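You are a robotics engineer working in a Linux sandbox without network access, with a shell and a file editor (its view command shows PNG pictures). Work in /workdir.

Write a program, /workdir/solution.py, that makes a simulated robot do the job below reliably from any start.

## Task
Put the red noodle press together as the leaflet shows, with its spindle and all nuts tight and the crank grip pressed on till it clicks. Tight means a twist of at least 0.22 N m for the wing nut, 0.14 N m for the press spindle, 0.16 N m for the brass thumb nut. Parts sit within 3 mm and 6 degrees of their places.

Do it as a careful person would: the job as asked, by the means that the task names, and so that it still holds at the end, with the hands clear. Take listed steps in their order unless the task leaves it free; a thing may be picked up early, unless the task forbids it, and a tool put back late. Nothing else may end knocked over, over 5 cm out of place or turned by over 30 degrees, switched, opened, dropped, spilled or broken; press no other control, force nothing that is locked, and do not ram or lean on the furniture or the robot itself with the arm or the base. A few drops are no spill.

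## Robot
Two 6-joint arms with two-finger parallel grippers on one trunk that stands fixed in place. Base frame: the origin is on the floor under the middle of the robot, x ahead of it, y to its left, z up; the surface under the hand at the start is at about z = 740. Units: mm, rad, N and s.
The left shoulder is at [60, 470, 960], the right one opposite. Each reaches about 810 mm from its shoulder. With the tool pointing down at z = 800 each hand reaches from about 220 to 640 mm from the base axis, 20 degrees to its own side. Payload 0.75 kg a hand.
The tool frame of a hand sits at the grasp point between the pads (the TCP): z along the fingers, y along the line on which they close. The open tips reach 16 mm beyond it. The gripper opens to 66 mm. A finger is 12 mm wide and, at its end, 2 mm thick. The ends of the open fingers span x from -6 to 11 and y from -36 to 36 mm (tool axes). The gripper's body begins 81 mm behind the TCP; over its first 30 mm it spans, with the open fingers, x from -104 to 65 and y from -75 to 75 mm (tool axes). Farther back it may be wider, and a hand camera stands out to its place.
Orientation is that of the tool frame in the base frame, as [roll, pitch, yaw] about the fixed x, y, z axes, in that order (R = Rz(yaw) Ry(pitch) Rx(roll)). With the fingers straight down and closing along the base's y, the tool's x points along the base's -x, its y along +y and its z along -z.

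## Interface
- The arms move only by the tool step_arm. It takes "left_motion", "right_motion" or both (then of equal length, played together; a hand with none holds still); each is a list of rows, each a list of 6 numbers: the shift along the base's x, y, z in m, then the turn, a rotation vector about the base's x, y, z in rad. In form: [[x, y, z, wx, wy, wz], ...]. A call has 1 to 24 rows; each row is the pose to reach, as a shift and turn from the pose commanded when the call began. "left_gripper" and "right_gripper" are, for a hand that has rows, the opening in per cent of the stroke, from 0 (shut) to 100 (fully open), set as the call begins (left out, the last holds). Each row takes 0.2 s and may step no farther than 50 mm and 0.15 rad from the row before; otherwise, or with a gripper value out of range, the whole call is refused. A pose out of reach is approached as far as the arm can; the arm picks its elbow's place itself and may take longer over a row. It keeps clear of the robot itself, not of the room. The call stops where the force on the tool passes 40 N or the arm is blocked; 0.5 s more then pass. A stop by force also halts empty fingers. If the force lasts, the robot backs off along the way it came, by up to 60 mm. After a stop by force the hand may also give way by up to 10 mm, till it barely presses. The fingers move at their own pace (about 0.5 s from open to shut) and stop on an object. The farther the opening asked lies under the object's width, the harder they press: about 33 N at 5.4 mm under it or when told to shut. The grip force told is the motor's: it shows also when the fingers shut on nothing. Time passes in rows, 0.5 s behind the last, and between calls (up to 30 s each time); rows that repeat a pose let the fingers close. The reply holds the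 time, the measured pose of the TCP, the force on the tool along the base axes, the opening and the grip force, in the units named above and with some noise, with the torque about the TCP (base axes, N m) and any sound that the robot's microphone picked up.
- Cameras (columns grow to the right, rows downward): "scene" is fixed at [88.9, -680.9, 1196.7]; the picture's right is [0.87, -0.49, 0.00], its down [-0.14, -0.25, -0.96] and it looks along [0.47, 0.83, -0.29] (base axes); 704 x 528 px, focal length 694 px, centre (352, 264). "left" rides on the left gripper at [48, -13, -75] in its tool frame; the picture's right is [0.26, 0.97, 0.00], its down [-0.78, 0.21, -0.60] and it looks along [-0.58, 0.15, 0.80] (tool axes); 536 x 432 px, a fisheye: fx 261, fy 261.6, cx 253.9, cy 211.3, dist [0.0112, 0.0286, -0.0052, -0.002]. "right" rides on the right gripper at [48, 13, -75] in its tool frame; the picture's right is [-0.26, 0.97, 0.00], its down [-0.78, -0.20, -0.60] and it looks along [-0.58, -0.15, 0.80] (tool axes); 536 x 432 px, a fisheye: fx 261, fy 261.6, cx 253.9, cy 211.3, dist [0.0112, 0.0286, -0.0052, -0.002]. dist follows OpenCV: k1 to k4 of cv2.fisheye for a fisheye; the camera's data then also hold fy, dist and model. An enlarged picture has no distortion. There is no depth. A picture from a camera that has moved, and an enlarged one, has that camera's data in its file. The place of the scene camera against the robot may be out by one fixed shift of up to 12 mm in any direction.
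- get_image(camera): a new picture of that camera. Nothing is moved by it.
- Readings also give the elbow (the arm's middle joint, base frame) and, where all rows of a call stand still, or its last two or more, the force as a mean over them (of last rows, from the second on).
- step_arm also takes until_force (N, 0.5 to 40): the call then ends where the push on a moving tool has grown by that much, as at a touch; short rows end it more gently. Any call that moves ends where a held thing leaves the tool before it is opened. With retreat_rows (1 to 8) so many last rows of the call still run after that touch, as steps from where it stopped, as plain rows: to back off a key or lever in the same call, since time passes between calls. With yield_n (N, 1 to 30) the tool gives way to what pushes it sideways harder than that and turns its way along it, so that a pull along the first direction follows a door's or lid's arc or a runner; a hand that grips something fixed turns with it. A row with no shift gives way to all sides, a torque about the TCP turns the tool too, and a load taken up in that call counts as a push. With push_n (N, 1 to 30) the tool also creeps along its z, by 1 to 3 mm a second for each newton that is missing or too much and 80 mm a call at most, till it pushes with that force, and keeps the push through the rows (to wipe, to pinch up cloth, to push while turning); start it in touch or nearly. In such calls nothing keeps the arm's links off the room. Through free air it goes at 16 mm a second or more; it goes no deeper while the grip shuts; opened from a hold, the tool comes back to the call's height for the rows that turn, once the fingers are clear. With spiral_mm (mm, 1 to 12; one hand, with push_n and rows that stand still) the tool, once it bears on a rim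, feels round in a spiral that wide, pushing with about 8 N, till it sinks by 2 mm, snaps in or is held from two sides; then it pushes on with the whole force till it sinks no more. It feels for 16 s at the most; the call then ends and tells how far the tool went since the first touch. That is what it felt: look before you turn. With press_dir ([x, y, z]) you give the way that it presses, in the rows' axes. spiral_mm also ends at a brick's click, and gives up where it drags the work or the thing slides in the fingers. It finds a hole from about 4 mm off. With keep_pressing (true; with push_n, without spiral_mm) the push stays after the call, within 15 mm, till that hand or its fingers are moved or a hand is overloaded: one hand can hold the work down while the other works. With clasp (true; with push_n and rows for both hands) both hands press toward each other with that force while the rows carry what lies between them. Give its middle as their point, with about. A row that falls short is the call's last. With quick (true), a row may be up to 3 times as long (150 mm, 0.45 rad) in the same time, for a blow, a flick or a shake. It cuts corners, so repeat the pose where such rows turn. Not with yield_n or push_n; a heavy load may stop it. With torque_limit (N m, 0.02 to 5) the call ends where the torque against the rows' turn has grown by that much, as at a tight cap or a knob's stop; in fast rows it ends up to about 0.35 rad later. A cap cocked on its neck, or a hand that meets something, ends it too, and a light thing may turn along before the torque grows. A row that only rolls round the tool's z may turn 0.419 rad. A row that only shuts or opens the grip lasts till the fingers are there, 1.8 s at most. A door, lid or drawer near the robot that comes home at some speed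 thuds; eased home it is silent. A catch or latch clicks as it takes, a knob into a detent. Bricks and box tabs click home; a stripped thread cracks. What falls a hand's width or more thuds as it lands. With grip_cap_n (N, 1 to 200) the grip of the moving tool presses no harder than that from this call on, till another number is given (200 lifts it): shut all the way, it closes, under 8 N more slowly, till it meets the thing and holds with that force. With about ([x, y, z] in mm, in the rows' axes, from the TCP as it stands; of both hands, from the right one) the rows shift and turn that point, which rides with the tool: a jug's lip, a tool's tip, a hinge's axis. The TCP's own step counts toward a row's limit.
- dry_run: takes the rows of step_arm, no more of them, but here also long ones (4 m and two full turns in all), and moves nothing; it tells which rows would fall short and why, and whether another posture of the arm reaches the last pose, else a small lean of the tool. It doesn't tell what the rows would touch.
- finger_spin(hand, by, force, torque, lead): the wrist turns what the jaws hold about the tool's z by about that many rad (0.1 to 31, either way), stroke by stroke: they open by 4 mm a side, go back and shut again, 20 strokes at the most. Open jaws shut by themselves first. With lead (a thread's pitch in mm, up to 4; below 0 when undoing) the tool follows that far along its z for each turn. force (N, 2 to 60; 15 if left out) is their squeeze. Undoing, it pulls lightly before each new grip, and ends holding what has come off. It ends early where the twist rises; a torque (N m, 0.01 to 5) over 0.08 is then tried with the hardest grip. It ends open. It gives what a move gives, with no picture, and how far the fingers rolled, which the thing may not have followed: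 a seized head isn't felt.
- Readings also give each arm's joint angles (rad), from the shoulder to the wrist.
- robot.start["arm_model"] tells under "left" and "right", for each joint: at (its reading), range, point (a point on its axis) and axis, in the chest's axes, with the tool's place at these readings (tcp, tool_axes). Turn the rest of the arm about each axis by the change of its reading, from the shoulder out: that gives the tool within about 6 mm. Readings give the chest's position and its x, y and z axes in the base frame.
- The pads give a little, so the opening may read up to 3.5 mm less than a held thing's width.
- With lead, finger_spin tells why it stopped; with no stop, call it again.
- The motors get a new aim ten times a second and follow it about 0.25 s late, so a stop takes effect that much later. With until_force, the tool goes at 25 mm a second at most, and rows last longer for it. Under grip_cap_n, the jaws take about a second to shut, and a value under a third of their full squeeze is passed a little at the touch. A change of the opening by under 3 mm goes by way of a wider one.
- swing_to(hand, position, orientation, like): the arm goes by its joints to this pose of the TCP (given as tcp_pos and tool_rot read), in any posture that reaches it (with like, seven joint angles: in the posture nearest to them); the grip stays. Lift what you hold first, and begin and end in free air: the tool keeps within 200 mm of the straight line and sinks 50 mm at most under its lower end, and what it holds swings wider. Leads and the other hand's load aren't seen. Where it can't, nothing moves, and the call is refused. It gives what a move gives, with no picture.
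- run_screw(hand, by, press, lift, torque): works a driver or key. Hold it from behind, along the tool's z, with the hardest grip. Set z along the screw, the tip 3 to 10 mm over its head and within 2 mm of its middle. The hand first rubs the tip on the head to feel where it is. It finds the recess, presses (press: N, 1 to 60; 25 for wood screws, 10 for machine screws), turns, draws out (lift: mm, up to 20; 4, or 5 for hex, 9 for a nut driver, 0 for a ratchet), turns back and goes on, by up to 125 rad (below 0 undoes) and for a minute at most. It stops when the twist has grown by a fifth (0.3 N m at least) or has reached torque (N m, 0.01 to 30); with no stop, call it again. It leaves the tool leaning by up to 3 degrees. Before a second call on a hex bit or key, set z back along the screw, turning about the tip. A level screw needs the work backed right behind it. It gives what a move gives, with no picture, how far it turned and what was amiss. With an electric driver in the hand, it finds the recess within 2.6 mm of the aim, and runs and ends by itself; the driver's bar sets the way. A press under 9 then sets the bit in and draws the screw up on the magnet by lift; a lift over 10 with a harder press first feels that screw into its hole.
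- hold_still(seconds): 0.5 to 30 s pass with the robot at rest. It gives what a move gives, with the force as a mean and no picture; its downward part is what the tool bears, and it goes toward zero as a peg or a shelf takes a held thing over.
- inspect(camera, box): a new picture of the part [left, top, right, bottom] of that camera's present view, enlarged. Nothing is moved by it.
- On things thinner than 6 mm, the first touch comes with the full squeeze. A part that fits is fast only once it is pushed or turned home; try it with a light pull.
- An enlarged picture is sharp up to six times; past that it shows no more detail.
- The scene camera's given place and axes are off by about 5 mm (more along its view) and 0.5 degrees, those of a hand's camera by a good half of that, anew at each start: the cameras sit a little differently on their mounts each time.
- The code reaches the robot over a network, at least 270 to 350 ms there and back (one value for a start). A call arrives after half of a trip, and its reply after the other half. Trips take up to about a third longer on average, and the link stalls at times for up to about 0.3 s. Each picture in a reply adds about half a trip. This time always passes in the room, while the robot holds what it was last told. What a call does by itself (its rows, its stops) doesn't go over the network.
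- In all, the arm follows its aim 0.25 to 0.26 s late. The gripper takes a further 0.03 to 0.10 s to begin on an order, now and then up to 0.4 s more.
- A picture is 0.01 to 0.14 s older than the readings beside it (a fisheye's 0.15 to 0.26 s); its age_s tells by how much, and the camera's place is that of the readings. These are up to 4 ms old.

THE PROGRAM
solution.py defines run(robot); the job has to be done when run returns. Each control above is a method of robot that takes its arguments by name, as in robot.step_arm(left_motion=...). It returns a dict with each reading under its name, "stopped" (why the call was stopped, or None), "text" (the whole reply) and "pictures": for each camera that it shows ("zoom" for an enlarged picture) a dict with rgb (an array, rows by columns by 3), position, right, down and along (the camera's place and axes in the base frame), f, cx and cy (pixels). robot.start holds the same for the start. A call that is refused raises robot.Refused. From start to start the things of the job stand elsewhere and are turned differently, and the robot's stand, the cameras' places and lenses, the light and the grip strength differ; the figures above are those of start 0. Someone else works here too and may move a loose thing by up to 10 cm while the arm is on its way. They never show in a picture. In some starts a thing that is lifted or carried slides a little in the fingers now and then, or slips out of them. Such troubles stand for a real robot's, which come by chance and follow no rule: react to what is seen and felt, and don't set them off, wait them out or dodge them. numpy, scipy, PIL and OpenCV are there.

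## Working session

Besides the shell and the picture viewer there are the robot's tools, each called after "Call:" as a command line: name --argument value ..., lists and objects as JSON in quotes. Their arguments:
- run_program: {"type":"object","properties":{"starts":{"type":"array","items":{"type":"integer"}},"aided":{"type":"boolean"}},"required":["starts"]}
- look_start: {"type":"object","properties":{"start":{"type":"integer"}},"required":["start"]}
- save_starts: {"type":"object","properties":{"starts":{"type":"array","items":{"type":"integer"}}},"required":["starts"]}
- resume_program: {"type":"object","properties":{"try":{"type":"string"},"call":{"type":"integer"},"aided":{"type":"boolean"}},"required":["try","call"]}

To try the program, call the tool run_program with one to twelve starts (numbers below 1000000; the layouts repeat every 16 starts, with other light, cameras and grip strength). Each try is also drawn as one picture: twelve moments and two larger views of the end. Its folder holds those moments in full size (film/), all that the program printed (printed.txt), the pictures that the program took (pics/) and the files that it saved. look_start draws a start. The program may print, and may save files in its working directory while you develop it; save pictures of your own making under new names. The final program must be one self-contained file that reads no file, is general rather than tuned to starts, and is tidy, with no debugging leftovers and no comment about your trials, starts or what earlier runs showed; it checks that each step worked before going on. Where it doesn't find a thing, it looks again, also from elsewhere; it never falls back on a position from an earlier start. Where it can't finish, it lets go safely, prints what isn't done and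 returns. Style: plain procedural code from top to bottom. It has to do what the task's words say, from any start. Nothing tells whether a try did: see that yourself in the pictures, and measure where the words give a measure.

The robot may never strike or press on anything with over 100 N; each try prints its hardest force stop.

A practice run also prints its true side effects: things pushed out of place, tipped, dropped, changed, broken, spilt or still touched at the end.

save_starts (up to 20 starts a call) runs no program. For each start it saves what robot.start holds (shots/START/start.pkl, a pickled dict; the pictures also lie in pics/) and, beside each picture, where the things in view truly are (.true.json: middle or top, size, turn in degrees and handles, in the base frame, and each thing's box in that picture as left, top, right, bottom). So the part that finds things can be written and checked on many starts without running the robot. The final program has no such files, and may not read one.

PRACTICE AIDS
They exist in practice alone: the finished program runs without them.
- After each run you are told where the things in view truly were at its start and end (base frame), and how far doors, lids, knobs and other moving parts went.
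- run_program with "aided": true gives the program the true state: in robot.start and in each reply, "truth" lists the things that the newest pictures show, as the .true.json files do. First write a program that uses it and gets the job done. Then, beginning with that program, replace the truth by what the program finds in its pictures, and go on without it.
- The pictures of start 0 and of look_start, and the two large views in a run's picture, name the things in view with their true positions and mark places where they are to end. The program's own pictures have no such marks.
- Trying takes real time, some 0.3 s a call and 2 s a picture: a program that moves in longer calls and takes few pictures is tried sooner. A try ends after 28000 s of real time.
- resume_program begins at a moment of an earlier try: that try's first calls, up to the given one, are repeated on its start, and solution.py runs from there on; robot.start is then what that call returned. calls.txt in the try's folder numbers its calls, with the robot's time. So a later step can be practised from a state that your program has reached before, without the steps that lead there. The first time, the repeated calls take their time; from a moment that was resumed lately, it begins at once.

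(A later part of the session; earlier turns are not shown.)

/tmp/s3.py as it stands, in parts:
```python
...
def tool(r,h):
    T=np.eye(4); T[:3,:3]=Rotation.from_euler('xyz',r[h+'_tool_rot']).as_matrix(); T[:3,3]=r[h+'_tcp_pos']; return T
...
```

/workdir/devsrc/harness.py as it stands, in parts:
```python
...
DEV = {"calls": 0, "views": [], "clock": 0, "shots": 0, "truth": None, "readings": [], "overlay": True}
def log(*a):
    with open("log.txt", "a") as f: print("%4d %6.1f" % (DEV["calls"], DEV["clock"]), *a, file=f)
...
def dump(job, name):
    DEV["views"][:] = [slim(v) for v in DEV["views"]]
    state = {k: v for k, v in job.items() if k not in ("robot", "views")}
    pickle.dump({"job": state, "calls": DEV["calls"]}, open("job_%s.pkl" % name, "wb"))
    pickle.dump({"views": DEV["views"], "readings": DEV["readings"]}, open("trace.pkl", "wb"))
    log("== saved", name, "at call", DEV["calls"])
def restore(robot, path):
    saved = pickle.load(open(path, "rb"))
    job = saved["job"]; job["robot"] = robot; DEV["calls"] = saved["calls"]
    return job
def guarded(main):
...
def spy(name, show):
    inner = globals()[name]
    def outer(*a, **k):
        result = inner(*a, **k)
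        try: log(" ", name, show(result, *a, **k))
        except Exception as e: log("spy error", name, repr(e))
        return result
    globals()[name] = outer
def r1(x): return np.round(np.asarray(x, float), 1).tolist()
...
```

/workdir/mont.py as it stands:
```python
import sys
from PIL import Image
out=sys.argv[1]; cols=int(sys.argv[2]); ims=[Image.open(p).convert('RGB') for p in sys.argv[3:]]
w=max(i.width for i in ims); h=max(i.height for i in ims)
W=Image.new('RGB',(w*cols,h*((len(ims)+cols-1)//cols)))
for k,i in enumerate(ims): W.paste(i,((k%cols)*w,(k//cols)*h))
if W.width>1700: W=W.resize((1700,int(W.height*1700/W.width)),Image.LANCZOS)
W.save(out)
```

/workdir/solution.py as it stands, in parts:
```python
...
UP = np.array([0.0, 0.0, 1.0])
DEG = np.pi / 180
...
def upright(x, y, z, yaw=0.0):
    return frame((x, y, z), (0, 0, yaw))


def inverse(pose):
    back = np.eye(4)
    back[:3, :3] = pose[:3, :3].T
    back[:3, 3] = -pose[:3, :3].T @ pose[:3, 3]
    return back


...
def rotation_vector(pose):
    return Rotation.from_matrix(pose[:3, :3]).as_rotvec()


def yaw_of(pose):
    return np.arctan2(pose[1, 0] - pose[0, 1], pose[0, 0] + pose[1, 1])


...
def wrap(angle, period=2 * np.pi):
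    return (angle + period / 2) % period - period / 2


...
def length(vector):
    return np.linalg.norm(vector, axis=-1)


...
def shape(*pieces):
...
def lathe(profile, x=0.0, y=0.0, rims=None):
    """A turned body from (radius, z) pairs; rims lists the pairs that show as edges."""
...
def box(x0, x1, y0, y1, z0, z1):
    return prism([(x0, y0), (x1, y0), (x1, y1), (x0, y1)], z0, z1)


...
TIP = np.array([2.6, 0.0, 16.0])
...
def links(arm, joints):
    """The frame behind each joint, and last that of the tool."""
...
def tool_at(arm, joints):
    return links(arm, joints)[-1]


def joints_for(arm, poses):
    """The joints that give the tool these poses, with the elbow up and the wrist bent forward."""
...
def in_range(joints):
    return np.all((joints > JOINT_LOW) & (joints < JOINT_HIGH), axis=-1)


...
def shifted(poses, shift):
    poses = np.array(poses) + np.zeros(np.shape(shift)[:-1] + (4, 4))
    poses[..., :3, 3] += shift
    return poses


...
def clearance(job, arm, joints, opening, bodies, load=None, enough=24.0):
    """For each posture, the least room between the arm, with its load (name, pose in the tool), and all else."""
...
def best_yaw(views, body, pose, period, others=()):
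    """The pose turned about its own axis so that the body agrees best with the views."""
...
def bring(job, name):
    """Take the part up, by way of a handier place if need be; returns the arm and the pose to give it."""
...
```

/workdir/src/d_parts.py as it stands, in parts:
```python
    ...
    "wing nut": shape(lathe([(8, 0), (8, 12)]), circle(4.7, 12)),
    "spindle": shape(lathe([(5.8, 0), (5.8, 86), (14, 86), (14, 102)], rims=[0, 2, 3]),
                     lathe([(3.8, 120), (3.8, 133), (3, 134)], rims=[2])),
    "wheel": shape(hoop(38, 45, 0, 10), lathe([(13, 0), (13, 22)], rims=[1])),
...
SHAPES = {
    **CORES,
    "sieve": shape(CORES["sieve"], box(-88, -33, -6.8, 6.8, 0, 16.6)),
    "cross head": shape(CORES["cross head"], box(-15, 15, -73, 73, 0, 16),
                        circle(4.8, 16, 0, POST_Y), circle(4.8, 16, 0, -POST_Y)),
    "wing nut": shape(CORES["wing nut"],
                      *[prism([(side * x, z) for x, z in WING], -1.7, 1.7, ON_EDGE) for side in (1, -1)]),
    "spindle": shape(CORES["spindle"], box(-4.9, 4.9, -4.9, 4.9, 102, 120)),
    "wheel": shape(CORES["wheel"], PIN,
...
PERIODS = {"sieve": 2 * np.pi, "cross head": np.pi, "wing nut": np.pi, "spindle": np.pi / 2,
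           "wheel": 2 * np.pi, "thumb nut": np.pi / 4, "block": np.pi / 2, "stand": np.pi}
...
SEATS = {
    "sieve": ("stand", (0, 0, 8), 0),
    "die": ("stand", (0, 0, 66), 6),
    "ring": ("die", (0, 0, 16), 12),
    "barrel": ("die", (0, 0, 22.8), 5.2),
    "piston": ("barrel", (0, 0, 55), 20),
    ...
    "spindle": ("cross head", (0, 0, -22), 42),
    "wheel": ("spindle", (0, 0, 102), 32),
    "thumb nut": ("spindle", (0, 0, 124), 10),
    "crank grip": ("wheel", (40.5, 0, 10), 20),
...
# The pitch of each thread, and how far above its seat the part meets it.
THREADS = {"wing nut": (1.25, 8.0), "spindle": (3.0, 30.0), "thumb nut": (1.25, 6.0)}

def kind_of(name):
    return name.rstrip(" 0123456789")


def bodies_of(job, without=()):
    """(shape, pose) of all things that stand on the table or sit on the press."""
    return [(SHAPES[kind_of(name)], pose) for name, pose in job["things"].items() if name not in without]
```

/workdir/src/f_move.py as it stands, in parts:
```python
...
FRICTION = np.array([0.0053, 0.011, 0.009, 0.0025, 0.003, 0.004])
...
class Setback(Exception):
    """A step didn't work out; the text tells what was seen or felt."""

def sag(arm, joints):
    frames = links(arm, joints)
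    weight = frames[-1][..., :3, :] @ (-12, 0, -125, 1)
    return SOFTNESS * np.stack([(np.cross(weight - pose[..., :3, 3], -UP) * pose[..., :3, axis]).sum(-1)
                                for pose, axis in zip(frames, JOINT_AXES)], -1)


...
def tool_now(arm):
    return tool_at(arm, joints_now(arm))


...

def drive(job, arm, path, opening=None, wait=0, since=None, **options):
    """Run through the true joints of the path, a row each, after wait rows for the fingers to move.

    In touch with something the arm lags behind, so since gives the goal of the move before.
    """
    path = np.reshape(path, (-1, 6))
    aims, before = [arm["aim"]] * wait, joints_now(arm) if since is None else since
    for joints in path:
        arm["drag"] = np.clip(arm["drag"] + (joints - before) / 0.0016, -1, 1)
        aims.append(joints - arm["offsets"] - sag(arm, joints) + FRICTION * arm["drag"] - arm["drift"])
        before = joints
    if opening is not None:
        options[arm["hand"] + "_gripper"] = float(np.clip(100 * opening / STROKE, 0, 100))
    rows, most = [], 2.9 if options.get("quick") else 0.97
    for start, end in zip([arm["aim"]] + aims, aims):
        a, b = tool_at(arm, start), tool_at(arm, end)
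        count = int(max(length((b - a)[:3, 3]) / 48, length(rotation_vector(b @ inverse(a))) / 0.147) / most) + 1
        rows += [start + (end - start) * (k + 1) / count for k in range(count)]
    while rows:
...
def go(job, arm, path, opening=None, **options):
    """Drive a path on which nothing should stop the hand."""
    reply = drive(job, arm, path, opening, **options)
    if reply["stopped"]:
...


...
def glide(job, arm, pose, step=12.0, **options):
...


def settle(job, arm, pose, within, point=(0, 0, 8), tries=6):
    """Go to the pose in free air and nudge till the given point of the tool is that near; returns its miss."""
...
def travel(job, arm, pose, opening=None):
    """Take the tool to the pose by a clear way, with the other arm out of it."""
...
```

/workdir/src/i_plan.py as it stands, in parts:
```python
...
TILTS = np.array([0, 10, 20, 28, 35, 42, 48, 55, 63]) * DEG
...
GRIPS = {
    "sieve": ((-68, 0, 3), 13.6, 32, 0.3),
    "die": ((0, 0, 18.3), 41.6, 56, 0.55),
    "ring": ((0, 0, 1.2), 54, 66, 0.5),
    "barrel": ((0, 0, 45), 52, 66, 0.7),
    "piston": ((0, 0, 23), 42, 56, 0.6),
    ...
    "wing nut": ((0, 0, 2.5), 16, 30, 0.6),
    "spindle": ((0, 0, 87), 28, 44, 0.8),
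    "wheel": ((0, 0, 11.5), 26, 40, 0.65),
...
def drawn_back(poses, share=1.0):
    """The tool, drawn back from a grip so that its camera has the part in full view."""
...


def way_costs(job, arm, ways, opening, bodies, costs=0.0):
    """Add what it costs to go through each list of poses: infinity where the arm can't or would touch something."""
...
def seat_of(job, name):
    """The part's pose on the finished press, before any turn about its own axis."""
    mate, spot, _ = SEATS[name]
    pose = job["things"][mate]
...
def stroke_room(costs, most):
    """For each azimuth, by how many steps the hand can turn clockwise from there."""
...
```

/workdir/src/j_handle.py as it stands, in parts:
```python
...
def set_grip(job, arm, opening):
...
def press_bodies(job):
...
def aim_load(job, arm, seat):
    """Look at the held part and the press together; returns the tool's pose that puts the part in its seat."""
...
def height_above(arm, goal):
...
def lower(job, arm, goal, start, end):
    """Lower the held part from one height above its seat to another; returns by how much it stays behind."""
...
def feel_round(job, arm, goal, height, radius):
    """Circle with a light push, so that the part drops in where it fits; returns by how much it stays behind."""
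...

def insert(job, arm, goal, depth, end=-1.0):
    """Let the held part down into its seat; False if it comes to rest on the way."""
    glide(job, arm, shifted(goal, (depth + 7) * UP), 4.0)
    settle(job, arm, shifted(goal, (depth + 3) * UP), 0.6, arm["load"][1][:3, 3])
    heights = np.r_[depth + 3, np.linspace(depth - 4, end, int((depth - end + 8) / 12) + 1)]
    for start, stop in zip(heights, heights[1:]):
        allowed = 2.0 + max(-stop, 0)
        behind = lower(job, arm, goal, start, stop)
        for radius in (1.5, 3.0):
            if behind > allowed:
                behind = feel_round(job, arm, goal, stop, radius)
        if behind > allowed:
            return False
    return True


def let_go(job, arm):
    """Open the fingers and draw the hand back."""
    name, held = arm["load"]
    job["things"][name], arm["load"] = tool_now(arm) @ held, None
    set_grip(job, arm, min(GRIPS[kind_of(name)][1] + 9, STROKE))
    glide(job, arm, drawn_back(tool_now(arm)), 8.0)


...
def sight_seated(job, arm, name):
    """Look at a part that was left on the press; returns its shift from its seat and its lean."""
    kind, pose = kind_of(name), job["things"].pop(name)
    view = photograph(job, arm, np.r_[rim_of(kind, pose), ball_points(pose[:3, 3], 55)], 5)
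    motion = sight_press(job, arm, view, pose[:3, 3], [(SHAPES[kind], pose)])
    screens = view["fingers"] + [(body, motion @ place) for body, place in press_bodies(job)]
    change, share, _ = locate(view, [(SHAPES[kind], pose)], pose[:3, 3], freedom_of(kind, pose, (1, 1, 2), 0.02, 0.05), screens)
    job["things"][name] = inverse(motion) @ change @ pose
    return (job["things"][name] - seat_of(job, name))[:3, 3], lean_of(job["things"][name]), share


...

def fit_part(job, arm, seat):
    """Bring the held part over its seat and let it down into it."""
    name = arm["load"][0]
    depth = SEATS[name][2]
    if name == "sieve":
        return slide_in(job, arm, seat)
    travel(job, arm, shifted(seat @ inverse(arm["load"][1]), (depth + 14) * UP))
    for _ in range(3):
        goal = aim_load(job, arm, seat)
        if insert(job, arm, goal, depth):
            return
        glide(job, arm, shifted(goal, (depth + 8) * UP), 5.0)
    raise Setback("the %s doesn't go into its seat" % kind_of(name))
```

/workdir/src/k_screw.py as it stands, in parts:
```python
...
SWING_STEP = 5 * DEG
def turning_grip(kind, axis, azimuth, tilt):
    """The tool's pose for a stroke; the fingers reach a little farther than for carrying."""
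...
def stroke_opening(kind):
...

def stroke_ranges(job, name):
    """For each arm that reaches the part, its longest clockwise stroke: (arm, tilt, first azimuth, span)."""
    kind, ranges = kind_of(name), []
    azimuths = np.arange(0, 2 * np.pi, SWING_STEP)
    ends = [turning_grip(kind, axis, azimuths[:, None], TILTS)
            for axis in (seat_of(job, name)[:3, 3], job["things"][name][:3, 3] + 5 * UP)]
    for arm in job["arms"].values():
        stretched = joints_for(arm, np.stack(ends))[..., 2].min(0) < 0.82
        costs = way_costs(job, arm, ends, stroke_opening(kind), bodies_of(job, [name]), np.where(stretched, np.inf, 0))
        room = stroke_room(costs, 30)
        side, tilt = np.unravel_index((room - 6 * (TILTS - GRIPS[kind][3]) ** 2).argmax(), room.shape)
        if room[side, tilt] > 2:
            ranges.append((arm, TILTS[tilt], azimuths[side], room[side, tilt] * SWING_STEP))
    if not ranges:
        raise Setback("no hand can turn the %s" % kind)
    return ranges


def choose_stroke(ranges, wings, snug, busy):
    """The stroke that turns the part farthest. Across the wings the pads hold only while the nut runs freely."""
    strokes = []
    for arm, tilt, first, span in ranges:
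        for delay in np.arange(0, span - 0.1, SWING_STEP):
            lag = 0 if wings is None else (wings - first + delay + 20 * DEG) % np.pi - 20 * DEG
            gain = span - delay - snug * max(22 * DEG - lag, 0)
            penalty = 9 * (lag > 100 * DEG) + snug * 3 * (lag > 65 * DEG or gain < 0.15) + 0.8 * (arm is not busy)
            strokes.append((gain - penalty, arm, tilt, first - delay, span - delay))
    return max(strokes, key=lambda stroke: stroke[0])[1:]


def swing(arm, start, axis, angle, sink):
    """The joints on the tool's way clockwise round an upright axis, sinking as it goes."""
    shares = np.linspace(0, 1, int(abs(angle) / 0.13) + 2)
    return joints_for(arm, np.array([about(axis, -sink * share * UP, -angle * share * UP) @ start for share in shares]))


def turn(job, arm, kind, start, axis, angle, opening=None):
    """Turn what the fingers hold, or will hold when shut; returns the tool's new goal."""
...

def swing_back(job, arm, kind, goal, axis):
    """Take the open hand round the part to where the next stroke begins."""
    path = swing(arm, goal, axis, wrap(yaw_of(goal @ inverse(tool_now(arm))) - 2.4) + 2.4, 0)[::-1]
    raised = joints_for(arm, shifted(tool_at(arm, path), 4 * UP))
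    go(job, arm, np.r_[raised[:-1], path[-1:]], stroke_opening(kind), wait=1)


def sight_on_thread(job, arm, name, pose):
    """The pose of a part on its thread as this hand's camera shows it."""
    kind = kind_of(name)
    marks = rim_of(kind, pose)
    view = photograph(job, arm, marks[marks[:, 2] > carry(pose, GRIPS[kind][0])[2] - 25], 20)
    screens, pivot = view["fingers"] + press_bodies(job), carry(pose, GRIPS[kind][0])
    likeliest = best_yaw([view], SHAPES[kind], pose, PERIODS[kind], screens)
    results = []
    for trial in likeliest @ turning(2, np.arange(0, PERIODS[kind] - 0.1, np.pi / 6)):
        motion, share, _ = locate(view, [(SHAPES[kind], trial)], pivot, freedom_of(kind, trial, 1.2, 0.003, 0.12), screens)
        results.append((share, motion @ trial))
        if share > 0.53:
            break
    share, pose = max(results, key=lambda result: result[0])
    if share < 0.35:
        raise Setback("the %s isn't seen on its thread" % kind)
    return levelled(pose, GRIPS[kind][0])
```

View /tmp/a.png

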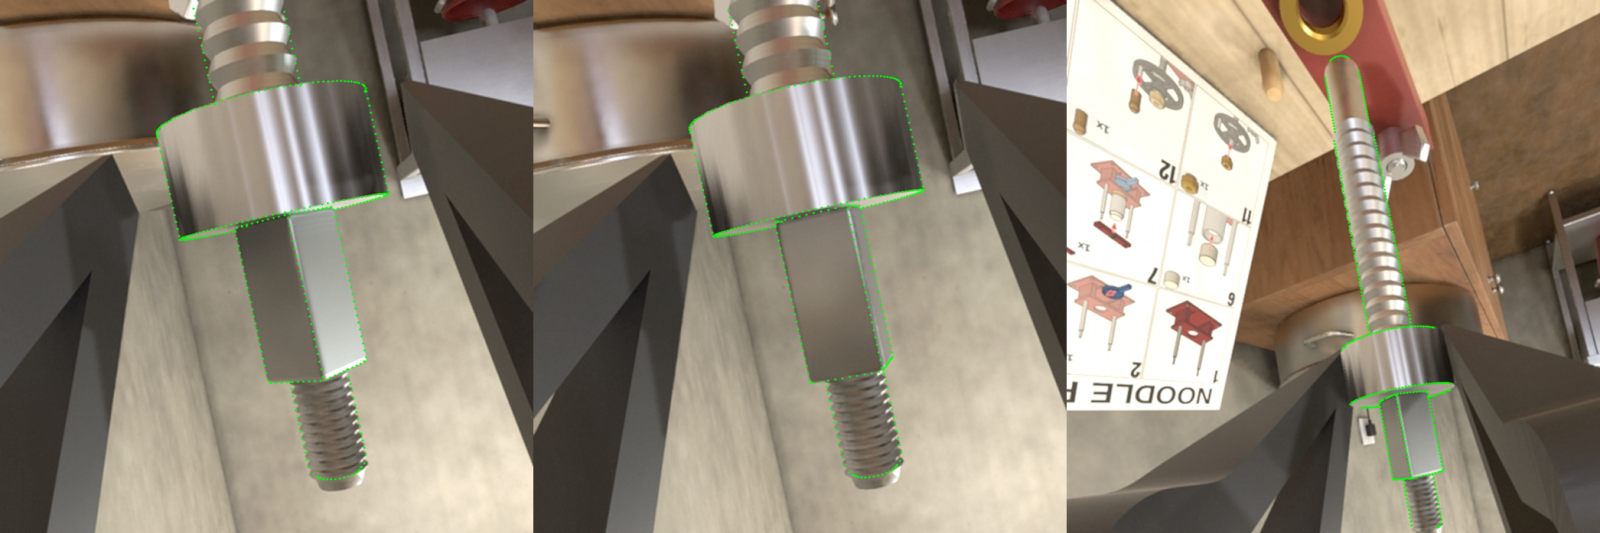

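```bash
cd /workdir; python3 - <<'E'
def sub(p,*pairs):
    s=open(p).read()
    for a,b in pairs:
        assert a in s,(p,a)
        s=s.replace(a,b)
    open(p,'w').write(s)
sub('src/d_parts.py',
('''shape(lathe([(5.8, 0), (5.8, 86), (14, 86), (14, 102)], rims=[0, 2, 3]),
                     lathe([(3.8, 120), (3.8, 133), (3, 134)], rims=[2])),''','''shape(lathe([(4.3, 0), (5.1, 0.8), (5.1, 22), (5.8, 22), (5.8, 85), (14, 85), (14, 99)], rims=[0, 5, 6]),
                     lathe([(3.85, 120), (3.85, 133), (2.8, 134.3)], rims=[2])),'''),
('box(-4.9, 4.9, -4.9, 4.9, 102, 120)','box(-4.75, 4.75, -4.75, 4.75, 99, 120)'),
('"wheel": ("spindle", (0, 0, 102), 32)','"wheel": ("spindle", (0, 0, 99), 35)'),
('"thumb nut": ("spindle", (0, 0, 124), 10)','"thumb nut": ("spindle", (0, 0, 121), 13)'),
('"spindle": (3.0, 30.0), "thumb nut": (1.25, 6.0)','"spindle": (4.0, 14.0), "thumb nut": (1.25, 7.0)'))
sub('src/i_plan.py',('"spindle": ((0, 0, 87), 28','"spindle": ((0, 0, 85), 28'))
sub('src/f_move.py',
('''def sag(arm, joints):
    frames = links(arm, joints)
    weight = frames[-1][..., :3, :] @ (-12, 0, -125, 1)
''','''def sag(arm, joints, middle=(-12, 0, -125)):
    """How far the joints give under the hand's weight, or under as much at another point of the tool."""
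    frames = links(arm, joints)
    weight = frames[-1][..., :3, :] @ (*middle, 1)
'''),
('since=None, **options):','since=None, push=0.0, **options):'),
('''    In touch with something the arm lags behind, so since gives the goal of the move before.
''','''    In touch with something the arm lags behind, so since gives the goal of the move before,
    and push the force (N) with which the fingertips are to bear down, for each row or for all.
'''),
('''    for joints in path:
        arm["drag"]''','''    for joints, force in zip(path, np.broadcast_to(push, len(path))):
        arm["drag"]'''),
('''        aims.append(joints - arm["offsets"] - sag(arm, joints) + FRICTION * arm["drag"] - arm["drift"])
''','''        give = sag(arm, joints) - sag(arm, joints, TIP) * force / HAND_WEIGHT
        aims.append(joints - arm["offsets"] - give + FRICTION * arm["drag"] - arm["drift"])
'''),
('''/ 1000


class''','''/ 1000
HAND_WEIGHT = 4.5


class'''))
s=open('src/j_handle.py').read()
a=s.index('def insert('); b=s.index('def let_go(')
s=s[:a]+'''def insert(job, arm, goal, depth):
    """Let the held part down by the depth, to where it should come to rest; False if it sticks on the way."""
    glide(job, arm, shifted(goal, (depth + 7) * UP), 4.0)
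    settle(job, arm, shifted(goal, (depth + 3) * UP), 0.6, arm["load"][1][:3, 3])
    heights = np.r_[depth + 3, np.arange(depth - 9, 0, -14), -4]
    for start, stop in zip(heights, heights[1:]):
        behind = lower(job, arm, goal, start, stop)
        for radius in (1.5, 3.0):
            if behind > 6.3:
                behind = feel_round(job, arm, goal, stop, radius)
        if behind > 6.3:
            return False
    return True


'''+s[b:]
a=s.index('def fit_part(')
s=s[:a]+'''def fit_part(job, arm, seat):
    """Bring the held part over its seat and let it down as far as it goes freely; returns the tool's pose there."""
    name = arm["load"][0]
    rest = THREADS[kind_of(name)][1] if kind_of(name) in THREADS else CATCH * (name == "crank grip")
    depth = SEATS[name][2] - rest
    travel(job, arm, shifted(seat @ inverse(arm["load"][1]), (rest + depth + 14) * UP))
    for _ in range(3):
        goal = shifted(aim_load(job, arm, seat), rest * UP)
        if insert(job, arm, goal, depth):
            return goal
        glide(job, arm, shifted(goal, (depth + 8) * UP), 5.0)
    raise Setback("the %s doesn't go into its seat" % kind_of(name))


'''
s=s.replace('''    screens = view["fingers"] + [(body, motion @ place) for body, place in press_bodies(job)]
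''','''    screens = view["fingers"] + [(body, motion @ place) for body, place in press_bodies(job)]
    if kind in THREADS:
        pose = best_yaw([view], SHAPES[kind], motion @ pose, PERIODS[kind], screens)
''')
open('src/j_handle.py','w').write(s)
sub('src/d_parts.py',('"thumb nut": (1.25, 7.0)}\n','"thumb nut": (1.25, 7.0)}\nCATCH = 4.0  # how far above its seat the crank grip meets its catch\n'))
s=open('src/k_screw.py').read()
a=s.index('def stroke_ranges('); b=s.index('def swing(')
s=s[:a]+'''def stroke_ranges(job, name):
    """For each hand that reaches the part, its longest clockwise stroke: (tilt, first azimuth, span)."""
    kind, ranges = kind_of(name), {}
    azimuths = np.arange(0, 2 * np.pi, SWING_STEP)
    ends = [turning_grip(kind, axis, azimuths[:, None], TILTS)
            for axis in (seat_of(job, name)[:3, 3], job["things"][name][:3, 3] + 5 * UP)]
    for hand, arm in job["arms"].items():
        stretched = joints_for(arm, np.stack(ends))[..., 2].min(0) < 0.82
        costs = way_costs(job, arm, ends, stroke_opening(kind), bodies_of(job, [name]), np.where(stretched, np.inf, 0))
        room = stroke_room(costs, 28)
        side, tilt = np.unravel_index((room - 6 * (TILTS - GRIPS[kind][3]) ** 2).argmax(), room.shape)
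        if room[side, tilt] > 2:
            ranges[hand] = (TILTS[tilt], azimuths[side], room[side, tilt] * SWING_STEP)
    if not ranges:
        raise Setback("no hand can turn the %s" % kind)
    return ranges


def choose_stroke(ranges, wings, snug, busy):
    """The (hand, azimuth, span) that turns the part farthest; pads on the wings' tips hold only a free nut."""
    strokes = []
    for hand, (_, first, span) in ranges.items():
        for delay in np.arange(0, span - 0.1, SWING_STEP):
            lag = 0 if wings is None else (wings - first + delay + 20 * DEG) % np.pi - 20 * DEG
            gain = span - delay - snug * max(22 * DEG - lag, 0)
            penalty = 9 * (lag > 100 * DEG) + snug * 3 * (lag > 65 * DEG or gain < 0.15)
            penalty += (hand != busy) * (0.3 if wings is None else 1.2)
            strokes.append((gain - penalty, hand, first - delay, span - delay))
    return max(strokes)[1:]


'''+s[b:]
a=s.index('def swing_back('); b=s.index('def sight_on_thread(')
s=s[:a]+'''def reach_round(job, arm, kind, goal, axis):
    """Take the open hand round the part to where the next stroke begins."""
    angle = wrap(yaw_of(goal @ inverse(tool_now(arm))) - 0.3) + 0.3
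    path = swing(arm, goal, axis, angle, 0)[::-1]
    raised = joints_for(arm, shifted(tool_at(arm, path), 4 * UP))
    go(job, arm, np.r_[raised[:-1], path[-1:]], stroke_opening(kind), wait=1)


def change_hands(job, before, arm, kind, goal):
    """Take the hand that was at the part away, and bring this one to the goal."""
    set_grip(job, before, stroke_opening(kind))
    glide(job, before, drawn_back(tool_now(before)), 8.0)
    travel(job, arm, drawn_back(goal), stroke_opening(kind))
    glide(job, arm, drawn_back(goal, 0.25), 8.0)


'''+s[b:]
s+='''def twist_home(job, arm, kind, goal, axis, span):
    """Turn a wing nut in small steps while the pads hold it; True once the twist is well over what is asked."""
    count, widest = int(span / (10 * DEG)) + 1, 0
    for step in range(count):
        goal = turn(job, arm, kind, goal, axis, span / count, None if step else 0)
        widest = max(widest, arm["opening"])
        if arm["moment"][2] > 0.52:
            return True
        if arm["opening"] < widest - 1.2 and widest > 30 and arm["moment"][2] > 0.2:
            break
    return False


def screw_down(job, arm, name):
    """Turn a part that sits on its thread, stroke by stroke, till it is tight."""
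    kind, pose, ranges = kind_of(name), job["things"][name], stroke_ranges(job, name)
    winged, (pitch, _) = kind == "wing nut", THREADS[kind]
    hand, twists, stance = choose_stroke(ranges, None, False, arm["hand"])[0], [], None
    for _ in range(70):
        if hand != stance:
            goal = turning_grip(kind, pose[:3, 3], ranges[hand][1], ranges[hand][0])
            change_hands(job, arm, job["arms"][hand], kind, goal)
            arm, stance = job["arms"][hand], hand
        else:
            reach_round(job, arm, kind, turning_grip(kind, pose[:3, 3], ranges[hand][1], ranges[hand][0]), pose[:3, 3])
        pose = job["things"][name] = sight_on_thread(job, arm, name, pose)
        left = (pose - seat_of(job, name))[2, 3]
        hand, azimuth, span = choose_stroke(ranges, yaw_of(pose) if winged else None, winged and left < 2.2, hand)
        if hand != stance:
            continue
        goal = turning_grip(kind, pose[:3, 3], azimuth, ranges[hand][0])
        if azimuth != ranges[hand][1]:
            reach_round(job, arm, kind, goal, pose[:3, 3])
        if length((tool_now(arm) - goal)[:3, 3]) > 2:
            settle(job, arm, goal, 1.6)
        if winged and left < 2.2:
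            if twist_home(job, arm, kind, goal, pose[:3, 3], span):
                break
        else:
            turn(job, arm, kind, goal, pose[:3, 3], span, 0)
            twists.append(arm["moment"][2])
            if not winged and len(twists) > 2 and min(twists[-3:]) > 0.22:
                break
        pose = shifted(pose, -min(pitch * span / (2 * np.pi), max(left, 0)) * UP)
    else:
        raise Setback("the %s doesn't get tight" % kind)
    set_grip(job, arm, stroke_opening(kind))
    glide(job, arm, drawn_back(tool_now(arm)), 8.0)
    return arm


def start_thread(job, arm, goal):
    """Give the held part its first turn under a light push, and leave it on its thread."""
    name, held = arm["load"]
    kind, axis, start = kind_of(name), (goal @ held)[:3, 3], shifted(goal, -4 * UP)
    path = swing(arm, start, axis, 2.0, 0)
    free = in_range(path) & (path[:, 2] > 0.8) & (clearance(job, arm, path, GRIPS[kind][1], bodies_of(job)) > 1)
    span = 2.0 * (np.cumprod(free[1:]).sum()) / (len(path) - 1)
    if span:
        turn(job, arm, kind, start, axis, span)
    job["things"][name], arm["load"] = upright(*axis, yaw_of(tool_now(arm) @ held)), None


'''
open('src/k_screw.py','w').write(s)
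E
cat >> devsrc/harness.py <<'E'
def truth_now(job, word):
    if DEV["truth"] is None: return ""
    job["robot"].get_image(camera="scene")
    return [(t["foot_top_z"][0], t["yaw"], t["tilt"]) for t in DEV["truth"] if word in t["name"] and t["centre"][2] > 850]
spy("turn", lambda r, job, arm, kind, start, axis, angle, *a: "%.0f F%s Mz%.2f w%.1f dz%.1f %s" % (angle / DEG, r1(arm["force"]), arm["moment"][2], arm["opening"], (tool_now(arm) - r)[2, 3], truth_now(job, kind) if DEV.get("turns") and angle > 0.2 else ""))
spy("sight_on_thread", lambda r, job, arm, name, pose: "%s yaw %.0f" % (r1((r - seat_of(job, name))[:3, 3]), yaw_of(r) / DEG))
spy("stroke_ranges", lambda r, *a: {k: r1(np.array(v) / DEG) for k, v in r.items()})
E
cat > devsrc/m7.py <<'E'
def extra(reply): return [l[:150] for l in reply["text"].split("\n") if not l.startswith(("left", "right", "chest", "clock"))]
def main(robot):
    job = restore(robot, "/workdir/runs/020_start1/job_eight.pkl"); DEV["turns"] = True
    job["things"]["spindle"][2, 3] = 922
    name = "spindle"
    arm = screw_down(job, job["arms"]["right"], name)
    sight_seated(job, arm, name); job["fitted"].append(name); log(truth_now(job, name)); dump(job, "spindle")
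    name = "wheel"
    arm, seat = bring(job, name); fit_part(job, arm, seat); let_go(job, arm)
    sight_seated(job, arm, name); job["fitted"].append(name); log(truth_now(job, name)); dump(job, "wheel")
    name = "crank grip"
    arm, seat = bring(job, name); goal = fit_part(job, arm, seat); log(truth_now(job, name)); job["goal"] = goal; dump(job, "gripon")
    joints = joints_for(arm, shifted(goal, -4 * UP))
    for force in range(3, 34, 3):
        reply = drive(job, arm, [joints] * 2, since=joints, push=(force - 1.5, force))
        log("push", force, r1(arm["force"]), r1((tool_now(arm) - goal)[:3, 3]), r1(rotation_vector(tool_now(arm) @ inverse(goal)) / DEG), truth_now(job, name), extra(reply))
        if reply["stopped"] or "click" in reply["text"] or height_above(arm, goal) < -9: break
    if not reply["stopped"]: go(job, arm, [joints] * 3, since=joints, push=(force * 0.6, force * 0.3, 0))
    let_go(job, arm); sight_seated(job, arm, name); job["fitted"].append(name); log(truth_now(job, name)); dump(job, "grip")
    name = "thumb nut"
    arm, seat = bring(job, name); goal = fit_part(job, arm, seat); log(truth_now(job, name)); start_thread(job, arm, goal); dump(job, "thumbon")
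    arm = screw_down(job, arm, name)
    sight_seated(job, arm, name); job["fitted"].append(name); log(truth_now(job, name)); dump(job, "thumb")
run = guarded(main)
E
./build.sh devsrc/m7.py; python3 -m pyflakes solution.py 2>&1 | grep -v redefinition | head
```

```text
1745 solution.py
python3.13: No module named pyflakes
```

Call:
resume_program --try "020_start1" --call 557 --aided true

```text
start 1: the program ran to its end; ended at 1643 s after 282 calls; force stops 0; side effects: none; picture: runs/021_start1/film.png
truly, at the start (base frame, mm): blue catch sieve middle [335.0, -55.0, 749.0], turned -3.0 degrees; brass noodle die middle [425.0, 70.0, 754.0], turned 25.0 degrees; orange sealing ring middle [249.0, 127.0, 743.0], turned -136.0 degrees; steel dough barrel middle [550.0, 162.0, 777.0], turned 57.0 degrees; white piston middle [621.0, 53.0, 757.0], turned -17.0 degrees; red cross head middle [335.0, 204.0, 750.0], turned 1.0 degrees; black hand wheel middle [577.0, -208.0, 755.0], turned -122.0 degrees; wing nut middle [310.0, -156.0, 751.0], turned -51.0 degrees; wing nut middle [335.0, 51.0, 751.0], turned 131.0 degrees; press spindle middle [451.0, -218.0, 811.0], turned -90.0 degrees; brass thumb nut middle [409.0, -108.0, 750.0], turned 55.0 degrees; wooden crank grip middle [624.0, 136.0, 758.0], turned 84.0 degrees; green cracker tub middle [331.0, -327.0, 774.0], turned -101.0 degrees; blue cracker tub middle [426.0, -327.0, 774.0], turned -83.0 degrees; red cracker tub middle [331.0, -415.0, 774.0], turned -110.0 degrees; purple cracker tub middle [521.0, -327.0, 774.0], turned -65.0 degrees
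truly, at the end (base frame, mm): blue catch sieve middle [484.0, -22.0, 756.0], turned -90.0 degrees; brass noodle die middle [511.0, -24.0, 820.0], turned 8.0 degrees; orange sealing ring middle [511.0, -23.0, 825.0], turned 104.0 degrees; steel dough barrel middle [511.0, -24.0, 866.0], turned 37.0 degrees; white piston middle [511.0, -24.0, 901.0], turned 32.0 degrees; red cross head middle [510.0, -24.0, 950.0], turned 90.0 degrees; black hand wheel middle [510.0, -24.0, 1033.0], turned -52.0 degrees; wing nut middle [511.0, 35.0, 967.0], turned -144.0 degrees; wing nut middle [335.0, 51.0, 751.0], turned 131.0 degrees; press spindle middle [510.0, -24.0, 987.0], turned -141.0 degrees; brass thumb nut middle [510.0, -24.0, 1050.0], turned 65.0 degrees; wooden crank grip middle [536.0, -55.0, 1048.0], turned 20.0 degrees; red cracker tub middle [331.0, -415.0, 774.0], turned -110.0 degrees; green cracker tub middle [331.0, -327.0, 774.0], turned -101.0 degrees; yellow cracker tub middle [426.0, -415.0, 774.0], turned -92.0 degrees; brown carton left bottom flap middle [324.0, -560.0, 748.0], turned to 0.0 degrees (shut 90.0, open 0.0)
truly, parts that move: brown carton left bottom flap turns from 90 (shut) to 0 (open) degrees: 0 at the start, 0 to 0 on the way, 0 at the end
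```

```bash
cd /workdir; cut -c1-170 runs/021_start1/log.txt | grep -v "STOPPED\|fit in sight_on\|settle\|set_grip" | cut -c6- | head -120
```

```text
   0.0   stroke_ranges {'left': [55.0, 345.0, 65.0], 'right': [55.0, 95.0, 100.0]}
1103.1   sight_on_thread [0.6, -1.9, 4.1] yaw 141
1109.3   turn 100 F[-5.4, -9.3, -2.0] Mz0.07 w27.2 dz-1.0 [(921.0, -48.0, 0)]
1114.1   sight_on_thread [0.6, -1.9, 3.1] yaw -141
1120.0   turn 100 F[-3.6, -8.8, 0.2] Mz0.29 w27.2 dz1.9 [(920.0, -139.0, 0)]
1124.8   sight_on_thread [0.6, -1.9, 2.2] yaw -143
1129.8   turn 100 F[-4.0, -9.4, 0.2] Mz0.33 w27.2 dz2.3 [(920.0, -141.0, 0)]
1134.6   sight_on_thread [0.6, -1.8, 2.1] yaw -142
1139.5   turn 100 F[-3.8, -8.5, 0.2] Mz0.27 w27.2 dz1.9 [(920.0, -141.0, 0)]
1143.5     fit in sight_press 0.53 [0.9, -0.9, 0.4] [-0.1, -0.2, -0.1] sd [0.3, 0.1, 0.3]
1143.5     fit in sight_seated 0.65 [0.7, 0.1, -0.6] [-0.0, -0.1, 0.4] sd [0.3, 0.2, 0.2]
1143.5   sight_seated spindle [1.3, -1.7, 1.4] lean 0.1 share 0.65
1143.5 [(920.0, -141.0, 0)]
1143.5 == saved spindle at call 583
1143.5   plan_move wheel right az -22 tilt 42 to [514.4, -32.2, 1018.5] [0.0, 0.0, -51.2] True
1149.7     fit in sight_part 0.62 [-0.6, -0.5, 0.4] [-0.0, -0.0, 0.7] sd [0.1, 0.1, 0.2]
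1171.8     fit in sight_load 0.60 [-0.0, 0.5, 0.1] [-0.1, -0.1, -1.1] sd [0.1, 0.1, 0.1]
1171.8     fit in sight_press 0.49 [0.8, 0.9, -1.8] [0.0, -0.4, -0.5] sd [0.4, 0.3, 0.6]
1180.4   lower 38.0>26.0 behind 10.9 side [-0.9, 1.4] F[6.5, 6.2, 6.8]
1185.7   feel_round r1.5 behind -1.0 side [-0.5, -0.3] F[-5.1, -5.4, -3.2]
1187.5   lower 26.0>12.0 behind 10.3 side [-0.5, 0.1] F[4.6, 5.1, 5.9]
1192.8   feel_round r1.5 behind 9.4 side [-1.2, 0.4] F[-9.2, -8.6, -1.4]
1198.1   feel_round r3.0 behind -0.3 side [-0.9, -0.7] F[-1.7, -2.4, -0.3]
1200.1   lower 12.0>-4.0 behind 6.7 side [-1.2, 0.1] F[-0.1, -1.9, 6.8]
1205.4   feel_round r1.5 behind 6.8 side [-1.2, -0.1] F[-4.8, -4.2, 2.0]
1210.8   feel_round r3.0 behind 6.8 side [-1.3, -0.3] F[-3.7, -4.6, 0.4]
1213.4     fit in sight_load 0.61 [0.1, -0.4, 0.3] [-1.7, 2.2, -0.3] sd [0.1, 0.1, 0.1]
1213.4     fit in sight_press 0.47 [0.8, 0.6, -1.8] [0.1, -0.3, -0.4] sd [0.4, 0.3, 0.6]
1221.1   lower 38.0>26.0 behind 2.8 side [0.1, -0.8] F[6.6, 7.2, 2.8]
1223.0   lower 26.0>12.0 behind 9.8 side [0.1, -0.6] F[3.4, 4.6, 5.8]
1228.3   feel_round r1.5 behind 3.6 side [-0.9, -0.9] F[-4.3, -4.7, -0.3]
1230.3   lower 12.0>-4.0 behind 6.4 side [-0.7, -0.8] F[-2.9, -2.4, 6.6]
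1235.6   feel_round r1.5 behind 6.6 side [-1.1, -0.8] F[-7.7, -7.5, -2.6]
1240.9   feel_round r3.0 behind 6.6 side [-0.7, -0.7] F[-1.1, -1.2, 2.9]
1243.5     fit in sight_load 0.61 [-0.2, 0.0, -0.4] [-0.4, 0.5, -0.3] sd [0.1, 0.1, 0.1]
1243.5     fit in sight_press 0.52 [0.3, 0.3, -1.3] [0.1, -0.3, -0.6] sd [0.4, 0.3, 0.5]
1249.6   lower 38.0>26.0 behind 0.2 side [0.4, -1.2] F[9.0, 8.3, 1.8]
1251.4   lower 26.0>12.0 behind 9.2 side [0.2, -0.9] F[5.5, 5.6, 5.9]
1256.7   feel_round r1.5 behind 2.9 side [-1.5, -0.7] F[-6.6, -6.1, -4.2]
1258.8   lower 12.0>-4.0 behind 5.7 side [-0.3, -0.4] F[-0.9, -1.5, 7.2]
1263.3     fit in sight_press 0.51 [0.2, -2.2, -0.2] [0.0, -0.2, -0.1] sd [0.3, 0.3, 0.4]
1263.3     fit in sight_seated 0.58 [-0.6, -0.6, -0.2] [-0.4, 0.5, 0.2] sd [0.1, 0.1, 0.1]
1263.3   sight_seated wheel [-0.6, 1.5, 0.4] lean 0.1 share 0.58
1263.3 [(1018.0, -51.0, 0)]
1263.3 == saved wheel at call 635
1263.3   plan_move crank grip left az 0 tilt 55 to [538.9, -62.5, 1028.8] [0.0, 0.0, -51.7] True
1275.5     fit in sight_part 0.69 [-0.9, 0.8, 1.1] [0.0, -0.0, 0.0] sd [0.3, 0.1, 0.1]
1295.6     fit in sight_load 0.70 [0.1, 0.5, -0.8] [-0.6, -0.3, -0.0] sd [0.3, 0.3, 0.1]
1295.6     fit in sight_press 0.60 [1.2, -1.7, 0.4] [-0.1, -0.2, 0.2] sd [0.2, 0.1, 0.1]
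1306.5   lower 19.0>7.0 behind 5.4 side [-0.1, -0.5] F[10.7, -11.3, 5.2]
1308.1   lower 7.0>-4.0 behind 2.7 side [0.2, -0.8] F[9.3, -9.4, 4.2]
1308.1 [(1031.0, 28.0, 0)]
1308.1 == saved gripon at call 659
1309.9 SOUND heard snap
1309.9 push 3 [2.3, -2.3, 3.4] [-0.7, -0.4, -5.1] [0.1, -0.2, -0.0] [(1028.0, 28.0, 1)] ['heard: snap']
1311.8 push 6 [4.2, -4.1, 8.4] [-0.6, -0.3, -6.0] [0.1, -0.4, -0.1] [(1027.0, 28.0, 2)] []
1313.5 push 9 [0.4, 0.9, 9.8] [-0.7, -0.1, -6.0] [0.1, -0.3, 0.0] [(1026.0, 28.0, 2)] []
1315.3 push 12 [-0.6, 1.8, 14.1] [-0.4, -0.3, -6.7] [0.2, -0.3, 0.0] [(1026.0, 28.0, 3)] []
1317.0 push 15 [-1.2, 1.7, 15.7] [-0.6, -0.0, -18.3] [1.2, 0.9, -0.1] [(1024.0, 22.0, 6)] []
1319.0 SOUND heard pop
1322.8     fit in sight_press 0.54 [0.4, -1.3, -0.6] [0.1, 0.1, 0.1] sd [0.1, 0.1, 0.1]
1322.8     fit in sight_seated 0.69 [-0.2, 0.2, 4.9] [-0.1, 0.3, -0.0] sd [0.5, 0.5, 0.2]
1322.8   sight_seated crank grip [0.3, -0.9, 1.5] lean 0.3 share 0.69
1322.8 [(1030.0, 21.0, 0)]
1322.8 == saved grip at call 674
1322.8   plan_move thumb nut left az 334 tilt 55 to [514.4, -32.2, 1040.5] [0.0, 0.0, 18.8] True
1329.4     fit in sight_part 0.64 [0.7, 0.1, -0.3] [0.0, 0.0, -4.9] sd [0.3, 0.1, 0.1]
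1345.5     fit in sight_load 0.70 [0.1, 0.0, -0.0] [0.0, -0.1, -0.3] sd [0.3, 0.1, 0.1]
1345.5     fit in sight_press 0.49 [0.3, -1.5, -0.0] [-0.1, -0.3, 0.2] sd [0.1, 0.1, 0.1]
1351.9   lower 9.0>-4.0 behind 11.5 side [0.2, -0.4] F[5.5, -9.3, 5.7]
1357.2   feel_round r1.5 behind 11.5 side [0.4, -0.3] F[6.0, -10.1, 6.8]
1362.5   feel_round r3.0 behind 4.8 side [-0.9, 1.4] F[2.2, -7.0, 5.0]
1362.5 [(1048.0, 65.0, 0)]
1365.2   turn 50 F[-11.7, 9.1, -2.0] Mz0.08 w26.9 dz5.1 [(1048.0, 14.0, 0)]
1365.2 == saved thumbon at call 694
1365.2   stroke_ranges {'left': [63.0, 345.0, 65.0], 'right': [55.0, 45.0, 45.0]}
1375.1   sight_on_thread [-1.2, 0.2, 7.7] yaw 11
1380.2   turn 65 F[-6.5, 2.5, -0.2] Mz0.02 w25.2 dz1.5 [(1048.0, -55.0, 0)]
1384.0   sight_on_thread [-1.1, 0.5, 7.5] yaw 32
1389.2   turn 65 F[-7.6, 1.9, 0.2] Mz0.07 w25.2 dz0.6 [(1047.0, -104.0, 0)]
1393.0   sight_on_thread [-1.2, 0.4, 7.3] yaw 40
1396.9   turn 65 F[-10.2, 6.1, -0.4] Mz0.09 w26.9 dz1.5 [(1047.0, -164.0, 0)]
1400.6   sight_on_thread [-1.3, 0.7, 7.1] yaw 68
1404.7   turn 65 F[-5.5, 1.2, 0.2] Mz0.07 w25.2 dz1.6 [(1047.0, 125.0, 0)]
1408.5   sight_on_thread [-1.2, 0.4, 6.9] yaw 81
1412.3   turn 65 F[-6.9, 3.7, 0.1] Mz0.07 w26.9 dz1.2 [(1047.0, 63.0, 0)]
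1416.1   sight_on_thread [-1.3, 0.5, 6.5] yaw 110
1420.2   turn 65 F[-5.3, 2.1, 0.2] Mz0.08 w25.2 dz1.1 [(1046.0, -10.0, 0)]
1424.0   sight_on_thread [-1.3, 0.5, 6.3] yaw 119
1427.9   turn 65 F[-8.6, 3.2, 1.5] Mz0.01 w26.9 dz0.7 [(1046.0, -72.0, 0)]
1431.7   sight_on_thread [-1.2, 0.4, 5.9] yaw 154
1435.7   turn 65 F[-11.8, 6.5, 0.2] Mz0.09 w25.2 dz1.0 [(1046.0, -146.0, 0)]
1439.5   sight_on_thread [-1.3, 0.4, 5.6] yaw 166
1443.4   turn 65 F[-8.6, 4.1, 0.3] Mz0.04 w26.9 dz2.0 [(1046.0, 154.0, 0)]
1447.2   sight_on_thread [-1.2, 0.7, 5.6] yaw -162
1451.1   turn 65 F[-5.8, 1.6, 0.0] Mz0.06 w25.2 dz0.9 [(1045.0, 80.0, 0)]
1454.8   sight_on_thread [-1.3, 0.3, 5.4] yaw -139
1458.7   turn 65 F[-8.3, 3.8, -0.4] Mz0.06 w26.9 dz2.3 [(1045.0, 18.0, 0)]
1462.5   sight_on_thread [-1.4, 0.3, 5.2] yaw -108
1466.5   turn 65 F[-4.5, 0.1, 0.1] Mz0.06 w25.2 dz1.8 [(1045.0, -54.0, 0)]
1470.2   sight_on_thread [-1.3, 0.6, 4.9] yaw -100
1474.2   turn 65 F[-9.0, 4.7, -0.1] Mz0.07 w26.9 dz1.6 [(1045.0, -116.0, 0)]
1478.0   sight_on_thread [-1.4, 0.8, 4.7] yaw -70
1482.1   turn 65 F[-6.2, 2.0, -0.6] Mz0.10 w25.2 dz2.1 [(1045.0, 170.0, 0)]
1485.9   sight_on_thread [-1.3, 0.5, 4.4] yaw -59
1490.0   turn 65 F[-10.3, 6.2, -0.5] Mz0.08 w26.9 dz1.4 [(1044.0, 108.0, 0)]
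1493.8   sight_on_thread [-1.2, 0.1, 4.1] yaw -38
1497.9   turn 65 F[-7.3, 2.9, 0.9] Mz0.13 w25.2 dz1.4 [(1044.0, 36.0, 0)]
1501.7   sight_on_thread [-1.2, 0.5, 3.8] yaw -47
1505.7   turn 65 F[-9.0, 4.5, 0.0] Mz0.08 w26.9 dz1.3 [(1044.0, -26.0, 0)]
1509.4   sight_on_thread [-1.3, 0.5, 3.8] yaw -29
1513.3   turn 65 F[-6.2, 1.9, 0.0] Mz0.03 w25.2 dz1.1 [(1044.0, -100.0, 0)]
1517.2   sight_on_thread [-1.3, 0.8, 3.5] yaw -11
1521.2   turn 65 F[-7.4, 2.7, 0.8] Mz0.07 w26.9 dz2.1 [(1043.0, -163.0, 0)]
1525.0   sight_on_thread [-1.4, 0.8, 3.6] yaw 15
1528.9   turn 65 F[-6.8, 1.2, 0.2] Mz0.06 w25.2 dz0.7 [(1043.0, 125.0, 0)]
1532.7   sight_on_thread [-1.2, 0.5, 3.0] yaw 29
1536.5   turn 65 F[-8.3, 3.5, -0.3] Mz0.03 w26.9 dz1.3 [(1043.0, 64.0, 0)]
1540.3   sight_on_thread [-1.1, 0.7, 2.7] yaw 64
1544.3   turn 65 F[-6.0, 1.2, -0.9] Mz0.05 w25.2 dz2.4 [(1043.0, -10.0, 0)]
```

```bash
cd /workdir
cut -c1-150 runs/021_start1/log.txt | grep -v "STOPPED\|fit in sight_on\|settle\|set_grip" | cut -c6- | tail -22
```

```text
1575.2   turn 65 F[-8.0, 3.3, -0.4] Mz0.06 w26.9 dz1.5 [(1042.0, 104.0, 0)]
1578.9   sight_on_thread [-1.0, 1.0, 1.7] yaw 159
1582.9   turn 65 F[-9.0, 4.8, 0.7] Mz0.06 w25.2 dz0.5 [(1042.0, 35.0, 0)]
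1586.6   sight_on_thread [-1.3, 0.5, 1.4] yaw 165
1590.6   turn 65 F[-7.8, 3.6, -0.4] Mz0.04 w26.9 dz1.7 [(1041.0, -26.0, 0)]
1594.4   sight_on_thread [-1.2, 0.8, 1.4] yaw -161
1598.4   turn 65 F[-6.3, 1.2, -0.6] Mz0.09 w25.2 dz0.8 [(1041.0, -100.0, 0)]
1602.0   sight_on_thread [-1.0, 0.4, 0.5] yaw -138
1606.0   turn 65 F[-9.2, 4.0, 0.4] Mz0.06 w26.9 dz2.0 [(1041.0, -163.0, 0)]
1609.8   sight_on_thread [-1.3, 0.5, 0.9] yaw -134
1613.6   turn 65 F[-7.7, 3.0, -0.4] Mz0.04 w25.2 dz0.4 [(1041.0, 125.0, 0)]
1617.4   sight_on_thread [-1.4, 0.6, 0.5] yaw -105
1621.3   turn 65 F[-8.5, 3.9, 0.2] Mz0.26 w25.2 dz1.9 [(1040.0, 78.0, 0)]
1625.2   sight_on_thread [-1.2, 0.5, 0.5] yaw -104
1629.2   turn 65 F[-0.3, -7.1, -1.1] Mz0.42 w25.2 dz2.3 [(1040.0, 65.0, 0)]
1633.0   sight_on_thread [-1.3, 0.5, 0.3] yaw -71
1637.0   turn 65 F[0.5, -8.2, 0.7] Mz0.48 w25.5 dz2.0 [(1040.0, 65.0, 0)]
1641.0     fit in sight_press 0.65 [-0.8, -1.4, -0.7] [-0.0, -0.2, -0.1] sd [0.1, 0.2, 0.1]
1641.0     fit in sight_seated 0.76 [0.4, 0.9, 0.4] [0.0, 0.1, 0.3] sd [0.2, 0.5, 0.1]
1641.0   sight_seated thumb nut [-0.8, 1.5, 0.6] lean 0.1 share 0.76
1641.0 [(1040.0, 65.0, 0)]
1641.0 == saved thumb at call 839
```

```bash
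cd /workdir; ls runs/021_start1/fits | cut -c1-4 | uniq | tr '\n' ' ' | cut -c1-200; python3 mont.py /tmp/a.png 3 $(ls runs/021_start1/fits/0583* | tail -1) $(ls runs/021_start1/fits/0635* | tail -1) $(ls runs/021_start1/fits/0674* | tail -1) $(ls runs/021_start1/fits/*.jpg | tail -1) $(ls runs/021_start1/fits/*.jpg | tail -8 | head -1) runs/021_start1/film/$(ls runs/021_start1/film | tail -1)
```

```text
0563 0568 0573 0577 0582 0585 0597 0612 0624 0634 0638 0649 0673 0676 0685 0699 0704 0709 0713 0717 0721 0725 0729 0733 0737 0741 0745 0749 0753 0757 0761 0765 0769 0773 0777 0781 0785 0789 0793 0797 ls: cannot access 'runs/021_start1/fits/0583*': No such file or directory
ls: cannot access 'runs/021_start1/fits/0635*': No such file or directory
ls: cannot access 'runs/021_start1/fits/0674*': No such file or directory
```

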